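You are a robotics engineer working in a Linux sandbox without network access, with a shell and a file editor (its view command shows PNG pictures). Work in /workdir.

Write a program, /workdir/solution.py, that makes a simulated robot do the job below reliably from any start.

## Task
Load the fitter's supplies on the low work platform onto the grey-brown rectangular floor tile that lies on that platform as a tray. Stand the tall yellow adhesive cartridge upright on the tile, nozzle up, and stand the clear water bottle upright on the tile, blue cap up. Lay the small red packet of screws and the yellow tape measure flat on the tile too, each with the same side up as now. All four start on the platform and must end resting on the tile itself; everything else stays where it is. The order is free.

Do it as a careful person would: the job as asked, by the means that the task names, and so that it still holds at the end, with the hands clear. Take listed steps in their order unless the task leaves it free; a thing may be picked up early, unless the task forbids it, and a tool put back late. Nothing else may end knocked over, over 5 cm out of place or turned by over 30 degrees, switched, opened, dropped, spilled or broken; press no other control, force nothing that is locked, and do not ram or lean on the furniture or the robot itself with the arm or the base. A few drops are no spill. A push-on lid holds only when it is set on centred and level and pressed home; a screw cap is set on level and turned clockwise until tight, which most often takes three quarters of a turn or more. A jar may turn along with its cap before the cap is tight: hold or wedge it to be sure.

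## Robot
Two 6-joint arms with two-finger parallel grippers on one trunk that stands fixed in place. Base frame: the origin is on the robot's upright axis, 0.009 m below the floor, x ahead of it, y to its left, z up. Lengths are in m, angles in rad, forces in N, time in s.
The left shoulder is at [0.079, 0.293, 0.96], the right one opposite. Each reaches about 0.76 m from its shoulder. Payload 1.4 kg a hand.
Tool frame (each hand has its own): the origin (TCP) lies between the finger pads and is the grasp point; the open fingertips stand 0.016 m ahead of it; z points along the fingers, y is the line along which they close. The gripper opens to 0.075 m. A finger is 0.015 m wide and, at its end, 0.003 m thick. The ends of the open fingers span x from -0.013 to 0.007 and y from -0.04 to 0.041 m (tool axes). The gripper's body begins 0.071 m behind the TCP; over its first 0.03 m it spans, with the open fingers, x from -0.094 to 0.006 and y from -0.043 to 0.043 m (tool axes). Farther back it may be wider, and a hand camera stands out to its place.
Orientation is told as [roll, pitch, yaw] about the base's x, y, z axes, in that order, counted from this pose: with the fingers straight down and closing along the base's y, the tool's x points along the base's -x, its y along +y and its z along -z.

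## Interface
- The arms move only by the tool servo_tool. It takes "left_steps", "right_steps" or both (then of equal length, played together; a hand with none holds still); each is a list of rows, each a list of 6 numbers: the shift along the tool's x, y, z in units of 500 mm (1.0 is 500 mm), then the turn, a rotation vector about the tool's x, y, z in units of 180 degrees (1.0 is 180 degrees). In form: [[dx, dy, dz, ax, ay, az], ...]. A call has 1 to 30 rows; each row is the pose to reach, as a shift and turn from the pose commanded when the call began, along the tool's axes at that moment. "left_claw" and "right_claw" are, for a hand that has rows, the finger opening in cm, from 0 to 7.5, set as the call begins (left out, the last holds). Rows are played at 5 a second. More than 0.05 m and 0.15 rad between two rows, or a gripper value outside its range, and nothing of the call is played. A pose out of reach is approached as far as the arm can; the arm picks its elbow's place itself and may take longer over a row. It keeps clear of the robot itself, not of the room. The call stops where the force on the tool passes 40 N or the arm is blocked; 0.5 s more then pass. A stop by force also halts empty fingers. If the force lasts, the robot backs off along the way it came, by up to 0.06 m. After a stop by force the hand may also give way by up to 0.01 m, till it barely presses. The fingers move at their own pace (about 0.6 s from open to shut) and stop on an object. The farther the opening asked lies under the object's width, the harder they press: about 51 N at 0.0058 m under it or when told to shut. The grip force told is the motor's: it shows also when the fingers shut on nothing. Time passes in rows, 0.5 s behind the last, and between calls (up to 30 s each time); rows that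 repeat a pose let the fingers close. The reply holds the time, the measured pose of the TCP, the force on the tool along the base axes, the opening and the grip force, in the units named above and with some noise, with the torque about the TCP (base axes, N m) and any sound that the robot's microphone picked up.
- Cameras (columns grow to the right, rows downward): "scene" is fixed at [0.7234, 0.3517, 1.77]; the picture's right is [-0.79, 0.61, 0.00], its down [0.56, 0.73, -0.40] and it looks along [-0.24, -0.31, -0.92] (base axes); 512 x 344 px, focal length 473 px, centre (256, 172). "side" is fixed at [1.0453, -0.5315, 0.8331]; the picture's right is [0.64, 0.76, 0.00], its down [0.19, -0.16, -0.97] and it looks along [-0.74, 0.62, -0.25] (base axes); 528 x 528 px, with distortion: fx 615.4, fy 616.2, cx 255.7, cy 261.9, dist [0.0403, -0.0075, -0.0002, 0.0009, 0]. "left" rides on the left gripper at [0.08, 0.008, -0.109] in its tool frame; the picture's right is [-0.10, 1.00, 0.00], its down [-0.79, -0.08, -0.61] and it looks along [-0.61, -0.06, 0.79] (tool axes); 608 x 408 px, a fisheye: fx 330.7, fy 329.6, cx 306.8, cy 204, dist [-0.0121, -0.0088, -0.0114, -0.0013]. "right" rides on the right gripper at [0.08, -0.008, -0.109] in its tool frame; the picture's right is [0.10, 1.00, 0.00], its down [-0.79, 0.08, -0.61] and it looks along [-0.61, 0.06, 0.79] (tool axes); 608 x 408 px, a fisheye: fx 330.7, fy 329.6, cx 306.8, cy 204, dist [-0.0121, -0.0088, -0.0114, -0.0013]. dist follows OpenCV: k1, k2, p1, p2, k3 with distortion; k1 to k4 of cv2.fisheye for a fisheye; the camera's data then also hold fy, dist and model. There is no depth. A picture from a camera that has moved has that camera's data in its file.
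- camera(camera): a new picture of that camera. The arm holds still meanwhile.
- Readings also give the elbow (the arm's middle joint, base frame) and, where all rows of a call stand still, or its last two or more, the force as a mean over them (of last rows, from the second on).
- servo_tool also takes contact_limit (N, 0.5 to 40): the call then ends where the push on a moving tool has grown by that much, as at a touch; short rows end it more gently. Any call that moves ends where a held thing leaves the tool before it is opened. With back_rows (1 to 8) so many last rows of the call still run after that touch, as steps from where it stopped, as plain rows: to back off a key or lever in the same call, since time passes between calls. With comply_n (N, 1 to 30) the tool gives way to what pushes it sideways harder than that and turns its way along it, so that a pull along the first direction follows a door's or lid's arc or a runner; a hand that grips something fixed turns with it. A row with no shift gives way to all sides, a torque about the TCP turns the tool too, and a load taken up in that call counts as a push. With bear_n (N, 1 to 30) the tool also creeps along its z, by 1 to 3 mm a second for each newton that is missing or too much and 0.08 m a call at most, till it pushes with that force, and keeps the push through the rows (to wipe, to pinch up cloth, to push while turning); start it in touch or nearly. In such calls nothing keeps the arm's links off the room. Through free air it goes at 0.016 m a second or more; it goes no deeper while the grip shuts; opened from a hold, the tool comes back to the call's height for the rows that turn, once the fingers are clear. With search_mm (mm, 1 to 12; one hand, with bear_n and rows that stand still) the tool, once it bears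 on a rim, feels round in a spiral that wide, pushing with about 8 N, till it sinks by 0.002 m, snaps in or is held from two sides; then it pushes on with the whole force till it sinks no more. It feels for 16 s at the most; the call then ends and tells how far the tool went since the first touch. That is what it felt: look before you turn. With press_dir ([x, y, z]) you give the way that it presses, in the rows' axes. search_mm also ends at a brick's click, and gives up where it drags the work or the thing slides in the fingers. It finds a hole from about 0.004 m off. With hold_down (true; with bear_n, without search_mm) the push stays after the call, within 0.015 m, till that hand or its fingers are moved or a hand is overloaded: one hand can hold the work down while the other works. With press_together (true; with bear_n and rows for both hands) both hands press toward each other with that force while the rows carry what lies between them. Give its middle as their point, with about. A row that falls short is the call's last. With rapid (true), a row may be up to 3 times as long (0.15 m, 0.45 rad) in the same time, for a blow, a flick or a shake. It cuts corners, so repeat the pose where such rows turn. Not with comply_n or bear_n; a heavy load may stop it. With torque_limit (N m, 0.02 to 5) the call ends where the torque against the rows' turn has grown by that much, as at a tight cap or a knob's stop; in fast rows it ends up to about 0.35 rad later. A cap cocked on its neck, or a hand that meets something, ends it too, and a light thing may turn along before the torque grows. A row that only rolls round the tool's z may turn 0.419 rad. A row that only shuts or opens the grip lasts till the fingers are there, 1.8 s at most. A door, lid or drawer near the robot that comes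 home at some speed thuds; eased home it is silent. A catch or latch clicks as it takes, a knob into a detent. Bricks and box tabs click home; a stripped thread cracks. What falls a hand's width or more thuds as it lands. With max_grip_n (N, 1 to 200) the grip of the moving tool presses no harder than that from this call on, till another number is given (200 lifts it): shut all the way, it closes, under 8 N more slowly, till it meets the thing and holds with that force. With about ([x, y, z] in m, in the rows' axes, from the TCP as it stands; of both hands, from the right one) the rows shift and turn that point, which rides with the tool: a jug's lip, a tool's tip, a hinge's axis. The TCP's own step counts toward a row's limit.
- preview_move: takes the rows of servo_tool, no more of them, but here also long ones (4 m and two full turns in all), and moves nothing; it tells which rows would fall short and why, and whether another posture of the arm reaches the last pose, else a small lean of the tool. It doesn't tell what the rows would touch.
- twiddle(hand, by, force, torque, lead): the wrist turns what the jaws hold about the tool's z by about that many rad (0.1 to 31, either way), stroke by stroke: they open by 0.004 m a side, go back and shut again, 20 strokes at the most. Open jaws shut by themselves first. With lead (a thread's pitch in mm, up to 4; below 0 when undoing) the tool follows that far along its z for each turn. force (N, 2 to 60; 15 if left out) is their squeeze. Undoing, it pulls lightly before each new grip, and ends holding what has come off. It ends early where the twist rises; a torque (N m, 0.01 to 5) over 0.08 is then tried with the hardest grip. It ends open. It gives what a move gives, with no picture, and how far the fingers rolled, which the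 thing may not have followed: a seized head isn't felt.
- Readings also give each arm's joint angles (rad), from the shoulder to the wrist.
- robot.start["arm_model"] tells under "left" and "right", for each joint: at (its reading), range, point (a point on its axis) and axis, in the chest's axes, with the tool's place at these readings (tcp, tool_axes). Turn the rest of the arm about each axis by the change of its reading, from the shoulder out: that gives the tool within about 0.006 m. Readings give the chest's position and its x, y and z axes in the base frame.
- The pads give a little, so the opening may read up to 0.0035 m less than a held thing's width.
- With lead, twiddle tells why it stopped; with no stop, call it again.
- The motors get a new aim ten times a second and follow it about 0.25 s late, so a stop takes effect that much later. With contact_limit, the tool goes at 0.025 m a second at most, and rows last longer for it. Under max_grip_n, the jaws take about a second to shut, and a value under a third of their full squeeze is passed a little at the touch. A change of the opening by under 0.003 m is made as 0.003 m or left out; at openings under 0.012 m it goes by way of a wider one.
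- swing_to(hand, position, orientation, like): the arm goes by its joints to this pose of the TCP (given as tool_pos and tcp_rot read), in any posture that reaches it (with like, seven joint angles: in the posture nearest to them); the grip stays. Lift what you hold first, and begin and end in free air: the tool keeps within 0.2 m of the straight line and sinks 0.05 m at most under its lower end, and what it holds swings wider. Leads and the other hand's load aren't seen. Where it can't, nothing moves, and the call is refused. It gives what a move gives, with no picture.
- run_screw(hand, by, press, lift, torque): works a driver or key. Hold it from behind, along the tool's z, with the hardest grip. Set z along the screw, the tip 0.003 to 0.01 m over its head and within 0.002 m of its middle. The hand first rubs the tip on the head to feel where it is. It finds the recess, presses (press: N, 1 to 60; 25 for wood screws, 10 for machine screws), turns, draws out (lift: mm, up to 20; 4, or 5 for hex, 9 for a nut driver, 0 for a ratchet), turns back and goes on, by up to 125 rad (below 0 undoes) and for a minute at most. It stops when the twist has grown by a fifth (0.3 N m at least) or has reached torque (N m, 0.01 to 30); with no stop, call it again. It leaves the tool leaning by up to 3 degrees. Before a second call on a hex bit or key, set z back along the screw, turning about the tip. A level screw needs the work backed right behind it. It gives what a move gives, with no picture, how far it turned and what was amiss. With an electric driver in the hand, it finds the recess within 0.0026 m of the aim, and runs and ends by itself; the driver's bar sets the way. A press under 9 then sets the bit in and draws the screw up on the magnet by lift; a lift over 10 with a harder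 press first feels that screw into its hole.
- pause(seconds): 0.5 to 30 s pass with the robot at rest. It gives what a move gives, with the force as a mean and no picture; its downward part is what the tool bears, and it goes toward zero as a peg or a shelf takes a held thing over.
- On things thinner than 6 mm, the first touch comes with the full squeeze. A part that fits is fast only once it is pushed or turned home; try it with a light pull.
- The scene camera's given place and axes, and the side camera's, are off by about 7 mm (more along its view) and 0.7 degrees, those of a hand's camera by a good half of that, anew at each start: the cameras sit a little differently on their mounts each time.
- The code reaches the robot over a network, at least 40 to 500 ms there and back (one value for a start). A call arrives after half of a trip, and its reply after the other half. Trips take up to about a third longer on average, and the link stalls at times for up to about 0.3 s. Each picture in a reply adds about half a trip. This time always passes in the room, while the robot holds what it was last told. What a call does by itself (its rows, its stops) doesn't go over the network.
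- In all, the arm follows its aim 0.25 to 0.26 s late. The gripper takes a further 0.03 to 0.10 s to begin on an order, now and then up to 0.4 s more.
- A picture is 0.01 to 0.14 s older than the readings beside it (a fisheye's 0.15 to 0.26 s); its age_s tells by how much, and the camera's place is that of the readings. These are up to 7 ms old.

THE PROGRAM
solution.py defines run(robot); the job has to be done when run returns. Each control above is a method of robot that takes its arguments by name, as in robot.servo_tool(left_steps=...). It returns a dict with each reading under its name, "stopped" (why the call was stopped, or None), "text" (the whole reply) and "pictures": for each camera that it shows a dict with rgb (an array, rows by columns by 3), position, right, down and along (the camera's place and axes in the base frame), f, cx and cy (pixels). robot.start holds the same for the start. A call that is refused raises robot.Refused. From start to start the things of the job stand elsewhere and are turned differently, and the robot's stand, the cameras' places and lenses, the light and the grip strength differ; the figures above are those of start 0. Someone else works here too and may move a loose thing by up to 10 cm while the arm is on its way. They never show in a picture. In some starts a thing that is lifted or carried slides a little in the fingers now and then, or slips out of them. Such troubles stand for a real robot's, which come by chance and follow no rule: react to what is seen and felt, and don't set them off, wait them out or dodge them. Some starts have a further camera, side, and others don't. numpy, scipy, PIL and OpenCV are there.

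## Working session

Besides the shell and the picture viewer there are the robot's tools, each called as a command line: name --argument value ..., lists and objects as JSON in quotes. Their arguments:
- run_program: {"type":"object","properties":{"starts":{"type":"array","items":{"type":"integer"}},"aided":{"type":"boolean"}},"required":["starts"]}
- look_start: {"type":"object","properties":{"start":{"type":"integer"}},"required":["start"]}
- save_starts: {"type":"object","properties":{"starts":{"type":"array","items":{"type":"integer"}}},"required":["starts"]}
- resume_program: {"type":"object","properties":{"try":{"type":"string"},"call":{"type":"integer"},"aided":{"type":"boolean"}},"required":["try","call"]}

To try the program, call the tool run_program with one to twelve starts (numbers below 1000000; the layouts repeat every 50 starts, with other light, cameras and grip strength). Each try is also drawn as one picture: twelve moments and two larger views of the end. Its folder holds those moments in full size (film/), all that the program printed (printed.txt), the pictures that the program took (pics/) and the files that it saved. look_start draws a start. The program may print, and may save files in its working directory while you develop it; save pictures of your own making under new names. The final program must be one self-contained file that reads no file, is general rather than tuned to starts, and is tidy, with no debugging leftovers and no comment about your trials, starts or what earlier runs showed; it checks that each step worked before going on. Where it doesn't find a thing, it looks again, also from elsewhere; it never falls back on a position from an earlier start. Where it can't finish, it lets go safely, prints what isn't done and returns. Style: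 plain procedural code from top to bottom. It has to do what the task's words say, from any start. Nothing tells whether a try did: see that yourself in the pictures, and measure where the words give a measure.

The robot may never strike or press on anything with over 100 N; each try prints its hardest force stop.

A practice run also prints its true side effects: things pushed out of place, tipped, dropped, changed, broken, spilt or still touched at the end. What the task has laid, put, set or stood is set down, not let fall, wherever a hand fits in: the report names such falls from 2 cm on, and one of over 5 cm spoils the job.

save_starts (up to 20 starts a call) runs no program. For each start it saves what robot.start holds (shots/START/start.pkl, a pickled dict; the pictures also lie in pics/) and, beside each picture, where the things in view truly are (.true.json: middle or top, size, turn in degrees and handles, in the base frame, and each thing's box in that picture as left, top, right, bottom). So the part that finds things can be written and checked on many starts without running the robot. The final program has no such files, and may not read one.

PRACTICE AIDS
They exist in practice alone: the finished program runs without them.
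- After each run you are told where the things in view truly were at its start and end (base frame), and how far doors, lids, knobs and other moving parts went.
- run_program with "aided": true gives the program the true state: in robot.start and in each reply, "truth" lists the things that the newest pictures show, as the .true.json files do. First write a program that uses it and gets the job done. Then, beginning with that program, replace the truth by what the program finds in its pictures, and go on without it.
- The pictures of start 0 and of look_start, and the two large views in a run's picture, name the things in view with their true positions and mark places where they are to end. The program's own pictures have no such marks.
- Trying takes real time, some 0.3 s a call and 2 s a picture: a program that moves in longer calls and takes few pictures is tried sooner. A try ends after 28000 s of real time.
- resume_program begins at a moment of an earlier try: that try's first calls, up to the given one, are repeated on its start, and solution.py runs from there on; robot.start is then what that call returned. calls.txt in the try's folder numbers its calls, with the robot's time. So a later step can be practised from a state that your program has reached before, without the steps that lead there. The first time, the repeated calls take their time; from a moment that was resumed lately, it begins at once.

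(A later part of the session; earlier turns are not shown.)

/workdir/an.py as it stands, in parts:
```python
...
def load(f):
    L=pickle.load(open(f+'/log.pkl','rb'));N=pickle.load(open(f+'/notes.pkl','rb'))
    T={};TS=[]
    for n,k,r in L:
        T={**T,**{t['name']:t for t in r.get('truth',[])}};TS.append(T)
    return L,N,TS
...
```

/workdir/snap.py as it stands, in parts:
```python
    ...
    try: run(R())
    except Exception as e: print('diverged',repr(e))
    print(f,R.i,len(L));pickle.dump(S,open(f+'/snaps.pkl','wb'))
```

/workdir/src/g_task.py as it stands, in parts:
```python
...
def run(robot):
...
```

run_program --starts '[56,52,61,64,65,66,68,69,106,108,112,117]' --aided true

```text
start 56: the program ran to its end; ended at 417 s after 230 calls; force stops 0; side effects: none; picture: runs/010_start56/film.png
truly, at the start (base frame, m): grab adhesive cartridge middle [0.339, -0.114, 0.609], turned 146.0 degrees; old floor tile middle [0.495, -0.181, 0.498], turned -96.0 degrees; water bottle middle [0.387, 0.03, 0.604], turned -81.0 degrees; long screws packet middle [0.488, 0.062, 0.507], turned 83.0 degrees; tape measure middle [0.311, -0.214, 0.512], turned 18.0 degrees; tape hook middle [0.335, -0.237, 0.512], slid to -0.0 (shut 0.0, open 0.055); impact driver chuck middle [0.518, -0.003, 0.522], turned to -0.0 degrees (shut 0.0, open 360.0); wall plug middle [0.406, 0.17, 0.499], turned -93.0 degrees; open bag of wall plugs middle [0.44, 0.183, 0.515], turned -8.0 degrees; wall plug middle [0.415, 0.169, 0.499], turned -97.0 degrees; wall plug middle [0.424, 0.168, 0.499], turned -99.0 degrees; hop-up right leg lock middle [0.385, -0.393, 0.446], slid to -0.0 (shut 0.0, open 0.007); wall plug middle [0.433, 0.167, 0.499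], turned -97.0 degrees; wall plug middle [0.443, 0.166, 0.499], turned -93.0 degrees; wall plug middle [0.452, 0.165, 0.499], turned -94.0 degrees; wall plug middle [0.461, 0.164, 0.499], turned -97.0 degrees
truly, at the end (base frame, m): grab adhesive cartridge middle [0.455, -0.167, 0.617], turned 172.0 degrees; old floor tile middle [0.496, -0.181, 0.498], turned -96.0 degrees; water bottle middle [0.525, -0.105, 0.612], turned -108.0 degrees; long screws packet middle [0.499, -0.269, 0.515], turned 88.0 degrees; tape measure middle [0.524, -0.189, 0.52], turned -6.0 degrees; hop-up right leg lock middle [0.385, -0.393, 0.446], slid to -0.0 (shut 0.0, open 0.007)
truly, parts that move: tape hook slides from 0 (shut) to 55 (open) mm: -0 at the start, -0 to -0 on the way, -0 at the end; impact driver chuck turns from 0 (shut) to 360 (open) degrees: -0 at the start, -0 to -0 on the way, -0 at the end; hop-up right leg lock slides from 0 (shut) to 7 (open) mm: -0 at the start, -0 to -0 on the way, -0 at the end; impact driver direction switch turns from 0 (shut) to 50 (open) degrees: 0 at the start, 0 to 0 on the way, 0 at the end; impact driver trigger slides from 0 (shut) to 7 (open) mm: -0 at the start, -0 to -0 on the way, -0 at the end; hop-up right leg frame turns from 0 (shut) to 95 (open) degrees: -0 at the start, -0 to -0 on the way, -0 at the end
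All four things are on the tile.

start 52: the program ran to its end; ended at 418 s after 226 calls; force stops 0; side effects: none; picture: runs/010_start52/film.png
truly, at the start (base frame, m): grab adhesive cartridge middle [0.354, 0.031, 0.62], turned -112.0 degrees; old floor tile middle [0.519, -0.079, 0.509], turned -78.0 degrees; water bottle middle [0.367, 0.124, 0.615], turned 110.0 degrees; long screws packet middle [0.455, 0.143, 0.518], turned 0.0 degrees; tape measure middle [0.375, -0.16, 0.523], turned -21.0 degrees; tape hook middle [0.38, -0.193, 0.523], slid to -0.0 (shut 0.0, open 0.055); hop-up right leg lock middle [0.495, -0.281, 0.457], slid to -0.0 (shut 0.0, open 0.007); open bag of wall plugs middle [0.42, 0.293, 0.526], turned 5.0 degrees; impact driver chuck middle [0.537, 0.128, 0.533], turned to -0.0 degrees (shut 0.0, open 360.0); wall plug middle [0.408, 0.275, 0.51], turned -86.0 degrees; wall plug middle [0.399, 0.274, 0.51], turned -84.0 degrees; wall plug middle [0.418, 0.276, 0.51], turned -84.0 degrees; wall plug middle [0.39, 0.272, 0.51], turned -81.0 degrees; wall plug middle [0.427, 0.277, 0.51], turned -81.0 degrees; wall plug middle [0.436, 0.278, 0.51], turned -81.0 degrees; wall plug middle [0.445, 0.279, 0.51], turned -84.0 degrees
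truly, at the end (base frame, m): grab adhesive cartridge middle [0.58, -0.162, 0.628], turned -161.0 degrees; old floor tile middle [0.519, -0.079, 0.509], turned -78.0 degrees; water bottle middle [0.495, -0.136, 0.623], turned 77.0 degrees; long screws packet middle [0.528, 0.021, 0.526], turned 96.0 degrees; tape measure middle [0.502, -0.057, 0.531], turned -1.0 degrees; wall plug middle [0.386, 0.306, 0.51], turned -86.0 degrees; wall plug middle [0.395, 0.307, 0.51], turned -85.0 degrees; wall plug middle [0.404, 0.308, 0.51], turned -82.0 degrees; open bag of wall plugs middle [0.42, 0.293, 0.526], turned 5.0 degrees; wall plug middle [0.413, 0.31, 0.51], turned -80.0 degrees; wall plug middle [0.423, 0.311, 0.51], turned -83.0 degrees; wall plug middle [0.432, 0.312, 0.51], turned -86.0 degrees; wall plug middle [0.441, 0.313, 0.51], turned -85.0 degrees; wall plug middle [0.45, 0.314, 0.51], turned -81.0 degrees; wall plug middle [0.39, 0.272, 0.51], turned -81.0 degrees; wall plug middle [0.399, 0.274, 0.51], turned -84.0 degrees
truly, parts that move: tape hook slides from 0 (shut) to 55 (open) mm: -0 at the start, -0 to -0 on the way, -0 at the end; hop-up right leg lock slides from 0 (shut) to 7 (open) mm: -0 at the start, -0 to -0 on the way, -0 at the end; impact driver chuck turns from 0 (shut) to 360 (open) degrees: -0 at the start, -0 to -0 on the way, -0 at the end; impact driver trigger slides from 0 (shut) to 7 (open) mm: -0 at the start, -0 to -0 on the way, -0 at the end; impact driver direction switch turns from 0 (shut) to 50 (open) degrees: 0 at the start, 0 to 0 on the way, 0 at the end; hop-up right leg frame turns from 0 (shut) to 95 (open) degrees: 0 at the start, 0 to 0 on the way, -0 at the end
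All four things are on the tile.

start 61: the program ran to its end; ended at 348 s after 212 calls; force stops 0; side effects: none; picture: runs/010_start61/film.png
truly, at the start (base frame, m): grab adhesive cartridge middle [0.381, -0.073, 0.611], turned 180.0 degrees; old floor tile middle [0.539, -0.091, 0.5], turned -90.0 degrees; water bottle middle [0.406, 0.035, 0.606], turned 20.0 degrees; long screws packet middle [0.479, 0.143, 0.509], turned 47.0 degrees; tape measure middle [0.388, -0.185, 0.514], turned -113.0 degrees; impact driver chuck middle [0.541, 0.088, 0.523], turned to -0.0 degrees (shut 0.0, open 360.0); tape hook middle [0.355, -0.188, 0.514], slid to -0.0 (shut 0.0, open 0.055); open bag of wall plugs middle [0.444, 0.265, 0.517], turned -2.0 degrees; wall plug middle [0.411, 0.248, 0.501], turned -87.0 degrees; wall plug middle [0.421, 0.248, 0.501], turned -90.0 degrees; wall plug middle [0.43, 0.248, 0.501], turned -93.0 degrees; wall plug middle [0.439, 0.248, 0.501], turned -90.0 degrees; wall plug middle [0.448, 0.248, 0.501], turned -87.0 degrees; impact driver trigger middle [0.588, 0.135, 0.526], slid to -0.0 (shut 0.0, open 0.007); wall plug middle [0.457, 0.248, 0.501], turned -87.0 degrees; wall plug middle [0.467, 0.248, 0.501], turned -91.0 degrees
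truly, at the end (base frame, m): grab adhesive cartridge middle [0.498, -0.172, 0.619], turned 146.0 degrees; old floor tile middle [0.539, -0.091, 0.5], turned -90.0 degrees; water bottle middle [0.562, -0.089, 0.614], turned -1.0 degrees; long screws packet middle [0.512, 0.003, 0.517], turned 90.0 degrees; tape measure middle [0.569, -0.172, 0.522], turned -179.0 degrees
truly, parts that move: impact driver chuck turns from 0 (shut) to 360 (open) degrees: -0 at the start, -0 to -0 on the way, -0 at the end; tape hook slides from 0 (shut) to 55 (open) mm: -0 at the start, -0 to -0 on the way, -0 at the end; impact driver trigger slides from 0 (shut) to 7 (open) mm: -0 at the start, -0 to -0 on the way, -0 at the end; hop-up right leg lock slides from 0 (shut) to 7 (open) mm: -0 at the start, -0 to -0 on the way, -0 at the end; impact driver direction switch turns from 0 (shut) to 50 (open) degrees: 0 at the start, 0 to 0 on the way, 0 at the end; hop-up right leg frame turns from 0 (shut) to 95 (open) degrees: 0 at the start, 0 to 0 on the way, -0 at the end
All four things are on the tile.

start 64: the program ran to its end; ended at 478 s after 276 calls; force stops 0; side effects: none; picture: runs/010_start64/film.png
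truly, at the start (base frame, m): grab adhesive cartridge middle [0.41, 0.001, 0.618], turned -108.0 degrees; old floor tile middle [0.587, -0.123, 0.507], turned -93.0 degrees; water bottle middle [0.414, 0.104, 0.613], turned 13.0 degrees; long screws packet middle [0.515, 0.129, 0.516], turned 170.0 degrees; tape measure middle [0.409, -0.198, 0.521], turned -63.0 degrees; open bag of wall plugs middle [0.45, 0.251, 0.524], turned 3.0 degrees; wall plug middle [0.42, 0.232, 0.508], turned -83.0 degrees; wall plug middle [0.429, 0.233, 0.508], turned -86.0 degrees; wall plug middle [0.438, 0.233, 0.508], turned -88.0 degrees; wall plug middle [0.447, 0.234, 0.508], turned -86.0 degrees; wall plug middle [0.456, 0.235, 0.508], turned -83.0 degrees; wall plug middle [0.466, 0.236, 0.508], turned -83.0 degrees; wall plug middle [0.475, 0.236, 0.508], turned -87.0 degrees; wall plug middle [0.417, 0.266, 0.508], turned -88.0 degrees; wall plug middle [0.484, 0.237, 0.508], turned -88.0 degrees; wall plug middle [0.426, 0.267, 0.508], turned -88.0 degrees
truly, at the end (base frame, m): grab adhesive cartridge middle [0.625, -0.085, 0.626], turned -128.0 degrees; old floor tile middle [0.587, -0.123, 0.507], turned -93.0 degrees; water bottle middle [0.559, -0.036, 0.621], turned 8.0 degrees; long screws packet middle [0.604, -0.223, 0.524], turned -93.0 degrees; tape measure middle [0.557, -0.139, 0.529], turned -91.0 degrees
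truly, parts that move: tape hook slides from 0 (shut) to 55 (open) mm: -0 at the start, -0 to -0 on the way, -0 at the end; hop-up right leg lock slides from 0 (shut) to 7 (open) mm: -0 at the start, -0 to -0 on the way, -0 at the end; impact driver chuck turns from 0 (shut) to 360 (open) degrees: -0 at the start, -0 to -0 on the way, -0 at the end; impact driver direction switch turns from 0 (shut) to 50 (open) degrees: 0 at the start, 0 to 0 on the way, 0 at the end; impact driver trigger slides from 0 (shut) to 7 (open) mm: -0 at the start, -0 to -0 on the way, -0 at the end; hop-up right leg frame turns from 0 (shut) to 95 (open) degrees: 0 at the start, 0 to 0 on the way, -0 at the end
All four things are on the tile.

start 65: the program ran to its end; ended at 463 s after 231 calls; force stops 0; side effects: none; picture: runs/010_start65/film.png
truly, at the start (base frame, m): grab adhesive cartridge middle [0.364, -0.018, 0.612], turned -36.0 degrees; old floor tile middle [0.519, -0.196, 0.501], turned 109.0 degrees; water bottle middle [0.353, 0.064, 0.607], turned 76.0 degrees; long screws packet middle [0.463, 0.059, 0.51], turned 164.0 degrees; tape measure middle [0.339, -0.132, 0.515], turned -112.0 degrees; open bag of wall plugs middle [0.44, 0.197, 0.518], turned -4.0 degrees; wall plug middle [0.416, 0.18, 0.502], turned -93.0 degrees; wall plug middle [0.425, 0.18, 0.502], turned -95.0 degrees; wall plug middle [0.407, 0.181, 0.502], turned -89.0 degrees; wall plug middle [0.435, 0.18, 0.502], turned -93.0 degrees; wall plug middle [0.444, 0.179, 0.502], turned -90.0 degrees; wall plug middle [0.453, 0.179, 0.502], turned -90.0 degrees; wall plug middle [0.462, 0.179, 0.502], turned -93.0 degrees; wall plug middle [0.471, 0.178, 0.502],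 turned -95.0 degrees; impact driver chuck middle [0.53, 0.015, 0.525], turned to -0.0 degrees (shut 0.0, open 360.0); wall plug middle [0.417, 0.214, 0.502], turned -94.0 degrees
truly, at the end (base frame, m): grab adhesive cartridge middle [0.511, -0.285, 0.62], turned -107.0 degrees; old floor tile middle [0.52, -0.196, 0.501], turned 109.0 degrees; water bottle middle [0.539, -0.189, 0.615], turned 38.0 degrees; long screws packet middle [0.466, -0.114, 0.518], turned 109.0 degrees; tape measure middle [0.577, -0.266, 0.523], turned -161.0 degrees
truly, parts that move: impact driver chuck turns from 0 (shut) to 360 (open) degrees: -0 at the start, -0 to -0 on the way, -0 at the end; tape hook slides from 0 (shut) to 55 (open) mm: -0 at the start, -0 to -0 on the way, -0 at the end; hop-up right leg lock slides from 0 (shut) to 7 (open) mm: -0 at the start, -0 to -0 on the way, -0 at the end; impact driver trigger slides from 0 (shut) to 7 (open) mm: -0 at the start, -0 to -0 on the way, -0 at the end; impact driver direction switch turns from 0 (shut) to 50 (open) degrees: 0 at the start, 0 to 0 on the way, 0 at the end; hop-up right leg frame turns from 0 (shut) to 95 (open) degrees: -0 at the start, -0 to -0 on the way, -0 at the end
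All four things are on the tile.

start 66: the program ran to its end; ended at 377 s after 216 calls; force stops 0; side effects: none; picture: runs/010_start66/film.png
truly, at the start (base frame, m): grab adhesive cartridge middle [0.464, 0.008, 0.607], turned 9.0 degrees; old floor tile middle [0.603, 0.004, 0.496], turned -84.0 degrees; water bottle middle [0.417, 0.124, 0.602], turned -125.0 degrees; long screws packet middle [0.527, 0.2, 0.505], turned -46.0 degrees; tape measure middle [0.426, -0.141, 0.51], turned -105.0 degrees; open bag of wall plugs middle [0.472, 0.348, 0.513], turned 4.0 degrees; wall plug middle [0.442, 0.327, 0.498], turned -81.0 degrees; wall plug middle [0.451, 0.328, 0.498], turned -84.0 degrees; wall plug middle [0.46, 0.329, 0.498], turned -87.0 degrees; wall plug middle [0.469, 0.33, 0.498], turned -84.0 degrees; wall plug middle [0.478, 0.331, 0.498], turned -81.0 degrees; wall plug middle [0.488, 0.332, 0.498], turned -81.0 degrees; wall plug middle [0.497, 0.333, 0.498], turned -85.0 degrees; wall plug middle [0.438, 0.361, 0.498], turned -86.0 degrees; wall plug middle [0.506, 0.334, 0.498], turned -87.0 degrees; wall plug middle [0.447, 0.362, 0.498], turned -86.0 degrees
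truly, at the end (base frame, m): grab adhesive cartridge middle [0.636, 0.054, 0.615], turned 22.0 degrees; old floor tile middle [0.603, 0.004, 0.496], turned -84.0 degrees; water bottle middle [0.574, -0.006, 0.61], turned -149.0 degrees; long screws packet middle [0.562, 0.099, 0.513], turned -84.0 degrees; tape measure middle [0.587, -0.083, 0.518], turned -84.0 degrees; wall plug middle [0.438, 0.361, 0.498], turned -86.0 degrees; wall plug middle [0.447, 0.362, 0.498], turned -86.0 degrees; wall plug middle [0.456, 0.363, 0.498], turned -82.0 degrees; open bag of wall plugs middle [0.472, 0.348, 0.513], turned 4.0 degrees; wall plug middle [0.466, 0.364, 0.498], turned -81.0 degrees; wall plug middle [0.475, 0.365, 0.498], turned -83.0 degrees; wall plug middle [0.442, 0.327, 0.498], turned -81.0 degrees; wall plug middle [0.484, 0.366, 0.498], turned -86.0 degrees; wall plug middle [0.451, 0.328, 0.498], turned -84.0 degrees; wall plug middle [0.493, 0.367, 0.498], turned -86.0 degrees; wall plug middle [0.46, 0.329, 0.498], turned -87.0 degrees
truly, parts that move: tape hook slides from 0 (shut) to 55 (open) mm: -0 at the start, -0 to -0 on the way, -0 at the end; impact driver chuck turns from 0 (shut) to 360 (open) degrees: -0 at the start, -0 to -0 on the way, -0 at the end; hop-up right leg lock slides from 0 (shut) to 7 (open) mm: -0 at the start, -0 to -0 on the way, -0 at the end; impact driver direction switch turns from 0 (shut) to 50 (open) degrees: 0 at the start, 0 to 0 on the way, 0 at the end; impact driver trigger slides from 0 (shut) to 7 (open) mm: -0 at the start, -0 to -0 on the way, -0 at the end; hop-up right leg frame turns from 0 (shut) to 95 (open) degrees: 0 at the start, 0 to 0 on the way, -0 at the end
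All four things are on the tile.

start 68: the program ran to its end; ended at 449 s after 241 calls; force stops 0; side effects: none; picture: runs/010_start68/film.png
truly, at the start (base frame, m): grab adhesive cartridge middle [0.351, -0.032, 0.624], turned 93.0 degrees; old floor tile middle [0.514, -0.104, 0.513], turned -94.0 degrees; water bottle middle [0.401, 0.15, 0.619], turned -111.0 degrees; long screws packet middle [0.496, 0.118, 0.522], turned -94.0 degrees; tape measure middle [0.359, -0.126, 0.527], turned 19.0 degrees; open bag of wall plugs middle [0.448, 0.258, 0.53], turned -6.0 degrees; wall plug middle [0.415, 0.243, 0.514], turned -92.0 degrees; wall plug middle [0.424, 0.243, 0.514], turned -95.0 degrees; wall plug middle [0.433, 0.242, 0.514], turned -97.0 degrees; impact driver chuck middle [0.531, 0.073, 0.536], turned to -0.0 degrees (shut 0.0, open 360.0); wall plug middle [0.443, 0.241, 0.514], turned -95.0 degrees; wall plug middle [0.452, 0.241, 0.514], turned -92.0 degrees; wall plug middle [0.461, 0.24, 0.514], turned -92.0 degrees; wall plug middle [0.47, 0.239, 0.514], turned -95.0 degrees; wall plug middle [0.479, 0.239, 0.514], turned -97.0 degrees; wall plug middle [0.418, 0.277, 0.514], turned -97.0 degrees
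truly, at the end (base frame, m): grab adhesive cartridge middle [0.477, -0.185, 0.632], turned 51.0 degrees; old floor tile middle [0.514, -0.104, 0.513], turned -94.0 degrees; water bottle middle [0.539, -0.109, 0.627], turned -136.0 degrees; long screws packet middle [0.501, -0.012, 0.53], turned -94.0 degrees; tape measure middle [0.543, -0.191, 0.535], turned -4.0 degrees; wall plug middle [0.418, 0.277, 0.514], turned -97.0 degrees; wall plug middle [0.427, 0.277, 0.514], turned -97.0 degrees; wall plug middle [0.436, 0.276, 0.514], turned -93.0 degrees
truly, parts that move: impact driver chuck turns from 0 (shut) to 360 (open) degrees: -0 at the start, -0 to -0 on the way, -0 at the end; tape hook slides from 0 (shut) to 55 (open) mm: -0 at the start, -0 to -0 on the way, -0 at the end; hop-up right leg lock slides from 0 (shut) to 7 (open) mm: -0 at the start, -0 to -0 on the way, -0 at the end; impact driver direction switch turns from 0 (shut) to 50 (open) degrees: 0 at the start, 0 to 0 on the way, 0 at the end; impact driver trigger slides from 0 (shut) to 7 (open) mm: -0 at the start, -0 to -0 on the way, -0 at the end; hop-up right leg frame turns from 0 (shut) to 95 (open) degrees: -0 at the start, -0 to -0 on the way, -0 at the end
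All four things are on the tile.

start 69: the program ran to its end; ended at 455 s after 272 calls; force stops 0; side effects: none; picture: runs/010_start69/film.png
truly, at the start (base frame, m): grab adhesive cartridge middle [0.459, 0.022, 0.617], turned 17.0 degrees; old floor tile middle [0.593, -0.083, 0.506], turned -91.0 degrees; water bottle middle [0.453, 0.109, 0.612], turned -60.0 degrees; long screws packet middle [0.575, 0.161, 0.515], turned 176.0 degrees; tape measure middle [0.43, -0.131, 0.52], turned -139.0 degrees; wall plug middle [0.475, 0.258, 0.507], turned -88.0 degrees; wall plug middle [0.484, 0.258, 0.507], turned -92.0 degrees; wall plug middle [0.493, 0.258, 0.507], turned -94.0 degrees; open bag of wall plugs middle [0.507, 0.275, 0.523], turned -3.0 degrees; wall plug middle [0.502, 0.258, 0.507], turned -92.0 degrees; wall plug middle [0.511, 0.258, 0.507], turned -88.0 degrees; wall plug middle [0.475, 0.292, 0.507], turned -94.0 degrees; wall plug middle [0.521, 0.258, 0.507], turned -89.0 degrees; impact driver chuck middle [0.6, 0.095, 0.529], turned to -0.0 degrees (shut 0.0, open 360.0); wall plug middle [0.484, 0.292, 0.507], turned -93.0 degrees; wall plug middle [0.53, 0.257, 0.507], turned -92.0 degrees
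truly, at the end (base frame, m): grab adhesive cartridge middle [0.557, -0.171, 0.625], turned -22.0 degrees; old floor tile middle [0.593, -0.083, 0.506], turned -91.0 degrees; water bottle middle [0.617, -0.083, 0.62], turned -85.0 degrees; long screws packet middle [0.569, 0.006, 0.523], turned -110.0 degrees; tape measure middle [0.626, -0.169, 0.528], turned 179.0 degrees
truly, parts that move: impact driver chuck turns from 0 (shut) to 360 (open) degrees: -0 at the start, -0 to -0 on the way, -0 at the end; tape hook slides from 0 (shut) to 55 (open) mm: -0 at the start, -0 to -0 on the way, -0 at the end; hop-up right leg lock slides from 0 (shut) to 7 (open) mm: -0 at the start, -0 to -0 on the way, -0 at the end; impact driver direction switch turns from 0 (shut) to 50 (open) degrees: 0 at the start, 0 to 0 on the way, 0 at the end; impact driver trigger slides from 0 (shut) to 7 (open) mm: -0 at the start, -0 to -0 on the way, -0 at the end
All four things are on the tile.

start 106: the program ran to its end; ended at 432 s after 226 calls; force stops 0; side effects: none; picture: runs/010_start106/film.png
truly, at the start (base frame, m): grab adhesive cartridge middle [0.339, -0.114, 0.606], turned 146.0 degrees; old floor tile middle [0.495, -0.181, 0.495], turned -96.0 degrees; water bottle middle [0.387, 0.03, 0.601], turned -81.0 degrees; long screws packet middle [0.488, 0.062, 0.504], turned 83.0 degrees; tape measure middle [0.311, -0.214, 0.509], turned 18.0 degrees; tape hook middle [0.335, -0.237, 0.509], slid to -0.0 (shut 0.0, open 0.055); impact driver chuck middle [0.518, -0.003, 0.519], turned to -0.0 degrees (shut 0.0, open 360.0); wall plug middle [0.406, 0.17, 0.496], turned -93.0 degrees; wall plug middle [0.415, 0.169, 0.496],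 turned -97.0 degrees; open bag of wall plugs middle [0.44, 0.183, 0.512], turned -8.0 degrees; wall plug middle [0.424, 0.168, 0.496], turned -99.0 degrees; wall plug middle [0.433, 0.167, 0.496], turned -97.0 degrees; wall plug middle [0.443, 0.166, 0.496], turned -93.0 degrees; wall plug middle [0.452, 0.165, 0.496], turned -94.0 degrees; wall plug middle [0.461, 0.164, 0.496], turned -97.0 degrees; wall plug middle [0.409, 0.204, 0.496], turned -98.0 degrees
truly, at the end (base frame, m): grab adhesive cartridge middle [0.455, -0.165, 0.614], turned 169.0 degrees; old floor tile middle [0.496, -0.181, 0.495], turned -96.0 degrees; water bottle middle [0.529, -0.1, 0.609], turned -103.0 degrees; long screws packet middle [0.504, -0.266, 0.512], turned 91.0 degrees; tape measure middle [0.524, -0.185, 0.517], turned -4.0 degrees; hop-up right leg lock middle [0.385, -0.393, 0.443], slid to -0.0 (shut 0.0, open 0.007)
truly, parts that move: tape hook slides from 0 (shut) to 55 (open) mm: -0 at the start, -0 to -0 on the way, -0 at the end; impact driver chuck turns from 0 (shut) to 360 (open) degrees: -0 at the start, -0 to -0 on the way, -0 at the end; hop-up right leg lock slides from 0 (shut) to 7 (open) mm: -0 at the start, -0 to -0 on the way, -0 at the end; impact driver direction switch turns from 0 (shut) to 50 (open) degrees: 0 at the start, 0 to 0 on the way, 0 at the end; impact driver trigger slides from 0 (shut) to 7 (open) mm: -0 at the start, -0 to -0 on the way, -0 at the end; hop-up right leg frame turns from 0 (shut) to 95 (open) degrees: -0 at the start, -0 to -0 on the way, -0 at the end
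All four things are on the tile.

start 108: the program did not end by itself; ended at 379 s after 239 calls; force stops 0; side effects: none; picture: runs/010_start108/film.png
truly, at the start (base frame, m): grab adhesive cartridge middle [0.351, -0.041, 0.609], turned 68.0 degrees; old floor tile middle [0.551, -0.116, 0.498], turned -100.0 degrees; water bottle middle [0.397, 0.105, 0.604], turned -60.0 degrees; long screws packet middle [0.499, 0.11, 0.507], turned -158.0 degrees; tape measure middle [0.384, -0.202, 0.512], turned -82.0 degrees; tape hook middle [0.357, -0.221, 0.512], slid to -0.0 (shut 0.0, open 0.055); wall plug middle [0.438, 0.236, 0.499], turned -91.0 degrees; wall plug middle [0.447, 0.235, 0.499], turned -94.0 degrees; open bag of wall plugs middle [0.471, 0.251, 0.515], turned -5.0 degrees; wall plug middle [0.456, 0.234, 0.499], turned -96.0 degrees; wall plug middle [0.465, 0.234, 0.499], turned -94.0 degrees; wall plug middle [0.474, 0.233, 0.499], turned -91.0 degrees; wall plug middle [0.44, 0.269, 0.499], turned -96.0 degrees; wall plug middle [0.484, 0.233, 0.499], turned -91.0 degrees; wall plug middle [0.449, 0.269, 0.499], turned -96.0 degrees; wall plug middle [0.458, 0.268, 0.499], turned -92.0 degrees
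truly, at the end (base frame, m): grab adhesive cartridge middle [0.512, -0.127, 0.617], turned 32.0 degrees; old floor tile middle [0.551, -0.116, 0.498], turned -100.0 degrees; water bottle middle [0.568, -0.207, 0.612], turned -100.0 degrees; long screws packet middle [0.545, -0.021, 0.515], turned -98.0 degrees; tape measure middle [0.577, -0.097, 0.52], turned -75.0 degrees
truly, parts that move: tape hook slides from 0 (shut) to 55 (open) mm: -0 at the start, -0 to -0 on the way, -0 at the end; hop-up right leg lock slides from 0 (shut) to 7 (open) mm: -0 at the start, -0 to -0 on the way, -0 at the end; impact driver chuck turns from 0 (shut) to 360 (open) degrees: -0 at the start, -0 to -0 on the way, -0 at the end; impact driver direction switch turns from 0 (shut) to 50 (open) degrees: 0 at the start, 0 to 0 on the way, 0 at the end; impact driver trigger slides from 0 (shut) to 7 (open) mm: -0 at the start, -0 to -0 on the way, -0 at the end; hop-up right leg frame turns from 0 (shut) to 95 (open) degrees: -0 at the start, -0 to -0 on the way, -0 at the end

start 112: the program ran to its end; ended at 524 s after 269 calls; force stops 0; side effects: none; picture: runs/010_start112/film.png
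truly, at the start (base frame, m): grab adhesive cartridge middle [0.442, 0.114, 0.611], turned 50.0 degrees; old floor tile middle [0.626, -0.045, 0.5], turned 90.0 degrees; water bottle middle [0.446, 0.203, 0.606], turned -158.0 degrees; long screws packet middle [0.533, 0.203, 0.509], turned -155.0 degrees; tape measure middle [0.445, -0.132, 0.514], turned -22.0 degrees; tape hook middle [0.449, -0.165, 0.514], slid to -0.0 (shut 0.0, open 0.055); hop-up right leg lock middle [0.54, -0.251, 0.448], slid to -0.0 (shut 0.0, open 0.007); wall plug middle [0.438, 0.303, 0.501], turned -81.0 degrees; wall plug middle [0.447, 0.304, 0.501], turned -84.0 degrees; open bag of wall plugs middle [0.468, 0.323, 0.517], turned 5.0 degrees; wall plug middle [0.456, 0.305, 0.501], turned -86.0 degrees; wall plug middle [0.465, 0.306, 0.501], turned -84.0 degrees; wall plug middle [0.475, 0.307, 0.501], turned -81.0 degrees; wall plug middle [0.434, 0.337, 0.501], turned -86.0 degrees; wall plug middle [0.443, 0.338, 0.501], turned -86.0 degrees; wall plug middle [0.484, 0.308, 0.501], turned -81.0 degrees
truly, at the end (base frame, m): grab adhesive cartridge middle [0.664, -0.012, 0.619], turned 28.0 degrees; old floor tile middle [0.626, -0.045, 0.5], turned 90.0 degrees; water bottle middle [0.593, 0.039, 0.614], turned -170.0 degrees; long screws packet middle [0.611, -0.143, 0.517], turned -90.0 degrees; tape measure middle [0.596, -0.067, 0.522], turned -88.0 degrees; wall plug middle [0.434, 0.337, 0.501], turned -86.0 degrees; wall plug middle [0.443, 0.338, 0.501], turned -86.0 degrees; wall plug middle [0.452, 0.339, 0.501], turned -82.0 degrees; open bag of wall plugs middle [0.468, 0.323, 0.517], turned 5.0 degrees; wall plug middle [0.461, 0.34, 0.501], turned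 -80.0 degrees; wall plug middle [0.471, 0.341, 0.501], turned -83.0 degrees; wall plug middle [0.48, 0.342, 0.501], turned -86.0 degrees; wall plug middle [0.438, 0.303, 0.501], turned -81.0 degrees
truly, parts that move: tape hook slides from 0 (shut) to 55 (open) mm: -0 at the start, -0 to -0 on the way, -0 at the end; hop-up right leg lock slides from 0 (shut) to 7 (open) mm: -0 at the start, -0 to -0 on the way, -0 at the end; impact driver chuck turns from 0 (shut) to 360 (open) degrees: -0 at the start, -0 to -0 on the way, -0 at the end; impact driver direction switch turns from 0 (shut) to 50 (open) degrees: 0 at the start, 0 to 0 on the way, 0 at the end; impact driver trigger slides from 0 (shut) to 7 (open) mm: -0 at the start, -0 to -0 on the way, -0 at the end; hop-up right leg frame turns from 0 (shut) to 95 (open) degrees: 0 at the start, 0 to 0 on the way, -0 at the end
All four things are on the tile.

start 117: the program ran to its end; ended at 442 s after 274 calls; force stops 0; side effects: none; picture: runs/010_start117/film.png
truly, at the start (base frame, m): grab adhesive cartridge middle [0.474, 0.008, 0.621], turned 85.0 degrees; old floor tile middle [0.599, -0.149, 0.51], turned 93.0 degrees; water bottle middle [0.444, 0.099, 0.616], turned -146.0 degrees; long screws packet middle [0.554, 0.103, 0.519], turned 62.0 degrees; tape measure middle [0.4, -0.171, 0.524], turned -152.0 degrees; tape hook middle [0.372, -0.153, 0.524], slid to -0.0 (shut 0.0, open 0.055); wall plug middle [0.496, 0.216, 0.511], turned -92.0 degrees; wall plug middle [0.505, 0.215, 0.511], turned -95.0 degrees; wall plug middle [0.514, 0.214, 0.511], turned -98.0 degrees; open bag of wall plugs middle [0.529, 0.23, 0.527], turned -7.0 degrees; wall plug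 middle [0.523, 0.213, 0.511], turned -96.0 degrees; wall plug middle [0.498, 0.249, 0.511], turned -97.0 degrees; wall plug middle [0.532, 0.213, 0.511], turned -92.0 degrees; wall plug middle [0.508, 0.249, 0.511], turned -97.0 degrees; wall plug middle [0.542, 0.212, 0.511], turned -92.0 degrees; wall plug middle [0.517, 0.248, 0.511], turned -93.0 degrees
truly, at the end (base frame, m): grab adhesive cartridge middle [0.564, -0.236, 0.629], turned 40.0 degrees; old floor tile middle [0.599, -0.149, 0.51], turned 93.0 degrees; water bottle middle [0.619, -0.148, 0.624], turned -178.0 degrees; long screws packet middle [0.569, -0.056, 0.527], turned 93.0 degrees; tape measure middle [0.634, -0.23, 0.532], turned -174.0 degrees
truly, parts that move: tape hook slides from 0 (shut) to 55 (open) mm: -0 at the start, -0 to -0 on the way, -0 at the end; hop-up right leg lock slides from 0 (shut) to 7 (open) mm: -0 at the start, -0 to -0 on the way, -0 at the end; impact driver chuck turns from 0 (shut) to 360 (open) degrees: -0 at the start, -0 to -0 on the way, -0 at the end; impact driver trigger slides from 0 (shut) to 7 (open) mm: -0 at the start, -0 to -0 on the way, -0 at the end; impact driver direction switch turns from 0 (shut) to 50 (open) degrees: 0 at the start, 0 to 0 on the way, 0 at the end; hop-up right leg frame turns from 0 (shut) to 95 (open) degrees: 0 at the start, 0 to 0 on the way, -0 at the end
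All four things are on the tile.
```

```bash
cd /workdir && cp -r src src_010; ls -la --time-style=full-iso runs/010_start108 runs/010_start112; cat runs/010_start108/printed.txt; tail -n 12 runs/010_start108/calls.txt | cut -c1-200; tail -n 8 runs/010_start112/calls.txt | cut -c1-200; free -m; dmesg 2>/dev/null | tail -5
```

```text
runs/010_start108:
total 1700
drwxr-xr-x  4 agent agent    4096 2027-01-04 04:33:48.229207784 +0000 .
drwxr-xr-x 63 agent agent    4096 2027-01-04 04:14:54.597159970 +0000 ..
-rw-r--r--  1 agent agent    5082 1970-01-01 00:00:00.000000000 +0000 calls.txt
drwxr-xr-x  2 agent agent    4096 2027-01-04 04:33:48.209207784 +0000 film
-rw-r--r--  1 agent agent 1628021 1970-01-01 00:00:00.000000000 +0000 film.png
drwxr-xr-x  2 agent agent    4096 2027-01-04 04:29:20.793843116 +0000 pics
-rw-r--r--  1 agent agent       0 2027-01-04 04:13:40.727994929 +0000 printed.txt
-rw-r--r--  1 agent agent   84020 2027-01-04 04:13:40.458825487 +0000 solution.py

runs/010_start112:
total 56604
drwxr-xr-x  4 agent agent     4096 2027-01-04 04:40:58.697225941 +0000 .
drwxr-xr-x 63 agent agent     4096 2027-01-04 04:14:54.597159970 +0000 ..
-rw-r--r--  1 agent agent     5754 1970-01-01 00:00:00.000000000 +0000 calls.txt
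drwxr-xr-x  2 agent agent     4096 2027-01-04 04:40:58.665225939 +0000 film
-rw-r--r--  1 agent agent  1620041 1970-01-01 00:00:00.000000000 +0000 film.png
-rw-r--r--  1 agent agent 54148515 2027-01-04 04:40:36.553225007 +0000 log.pkl
-rw-r--r--  1 agent agent    87082 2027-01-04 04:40:36.568053617 +0000 notes.pkl
-rw-r--r--  1 agent agent    11217 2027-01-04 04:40:36.568464848 +0000 notes.txt
drwxr-xr-x  2 agent agent     4096 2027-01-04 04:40:36.417225001 +0000 pics
-rw-r--r--  1 agent agent       33 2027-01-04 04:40:36.525225006 +0000 printed.txt
-rw-r--r--  1 agent agent  1974047 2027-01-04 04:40:36.561225007 +0000 snaps.pkl
-rw-r--r--  1 agent agent    84020 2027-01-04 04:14:10.456226923 +0000 solution.py
228 360.0 s servo_tool
229 361.4 s servo_tool
230 362.4 s servo_tool
231 363.3 s servo_tool
232 365.3 s servo_tool
233 368.2 s servo_tool
234 370.4 s servo_tool
235 373.2 s servo_tool
236 373.2 s camera
237 376.1 s servo_tool
238 379.1 s servo_tool
239 379.1 s camera
262 506.1 s servo_tool
263 509.7 s servo_tool
264 512.4 s servo_tool
265 515.6 s servo_tool
266 516.1 s camera
267 520.0 s servo_tool
268 523.6 s servo_tool
269 524.2 s camera
               total        used        free      shared  buff/cache   available
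Mem:            3984         406        3221          13         585        3577
Swap:              0           0           0
```

View /workdir/runs/010_start108/film.png

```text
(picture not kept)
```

```bash
cd /workdir && cat > t_mem.py <<'E'
from an import *
import dev,tracemalloc,resource
L,N,TS=load('runs/'+sys.argv[1]);base=resource.getrusage(0).ru_maxrss/1e3
class R:
    start=L[0][2];i=0
    class Refused(Exception): pass
    def servo_tool(s,**k):
        if L[s.i+1][0]=='servo_tool': s.i+=1
        return [x for x in L[:s.i+1] if x[0]!='camera'][-1][2]
    def camera(s,camera):
        s.i+=1
        while L[s.i][0]!='camera': s.i+=1
        return L[s.i][2]
P={}
def wrap(n):
    f=getattr(dev,n)
    def g(*a,**k):
        c=tracemalloc.get_traced_memory()[0];tracemalloc.reset_peak();r=f(*a,**k);p=tracemalloc.get_traced_memory()[1]
        P[n]=max(P.get(n,(0,0)),(round((p-c)/1e6),round(c/1e6)));P['held']=max(P.get('held',0),c/1e6);return r
    setattr(dev,n,g)
for n in 'find_thing find_tile find_deck clutter arrange carry_path adjust grasps take_view'.split(): wrap(n)
tracemalloc.start();r=R()
try: dev.run(r)
except Exception as e: print('diverged',r.i,repr(e))
print(P,base,resource.getrusage(0).ru_maxrss/1e3)
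E
export OMP_NUM_THREADS=1; time python t_mem.py 010_start61
```

```text
All four things are on the tile.
{'take_view': (26, 194), 'held': 224.896386, 'find_tile': (3, 84), 'adjust': (1, 84), 'find_deck': (6, 84), 'find_thing': (174, 84), 'clutter': (9, 194), 'grasps': (0, 195), 'arrange': (5, 87), 'carry_path': (1, 195)} 130.956 405.76
real	1m5.946s
user	1m4.945s
sys	0m0.770s
```

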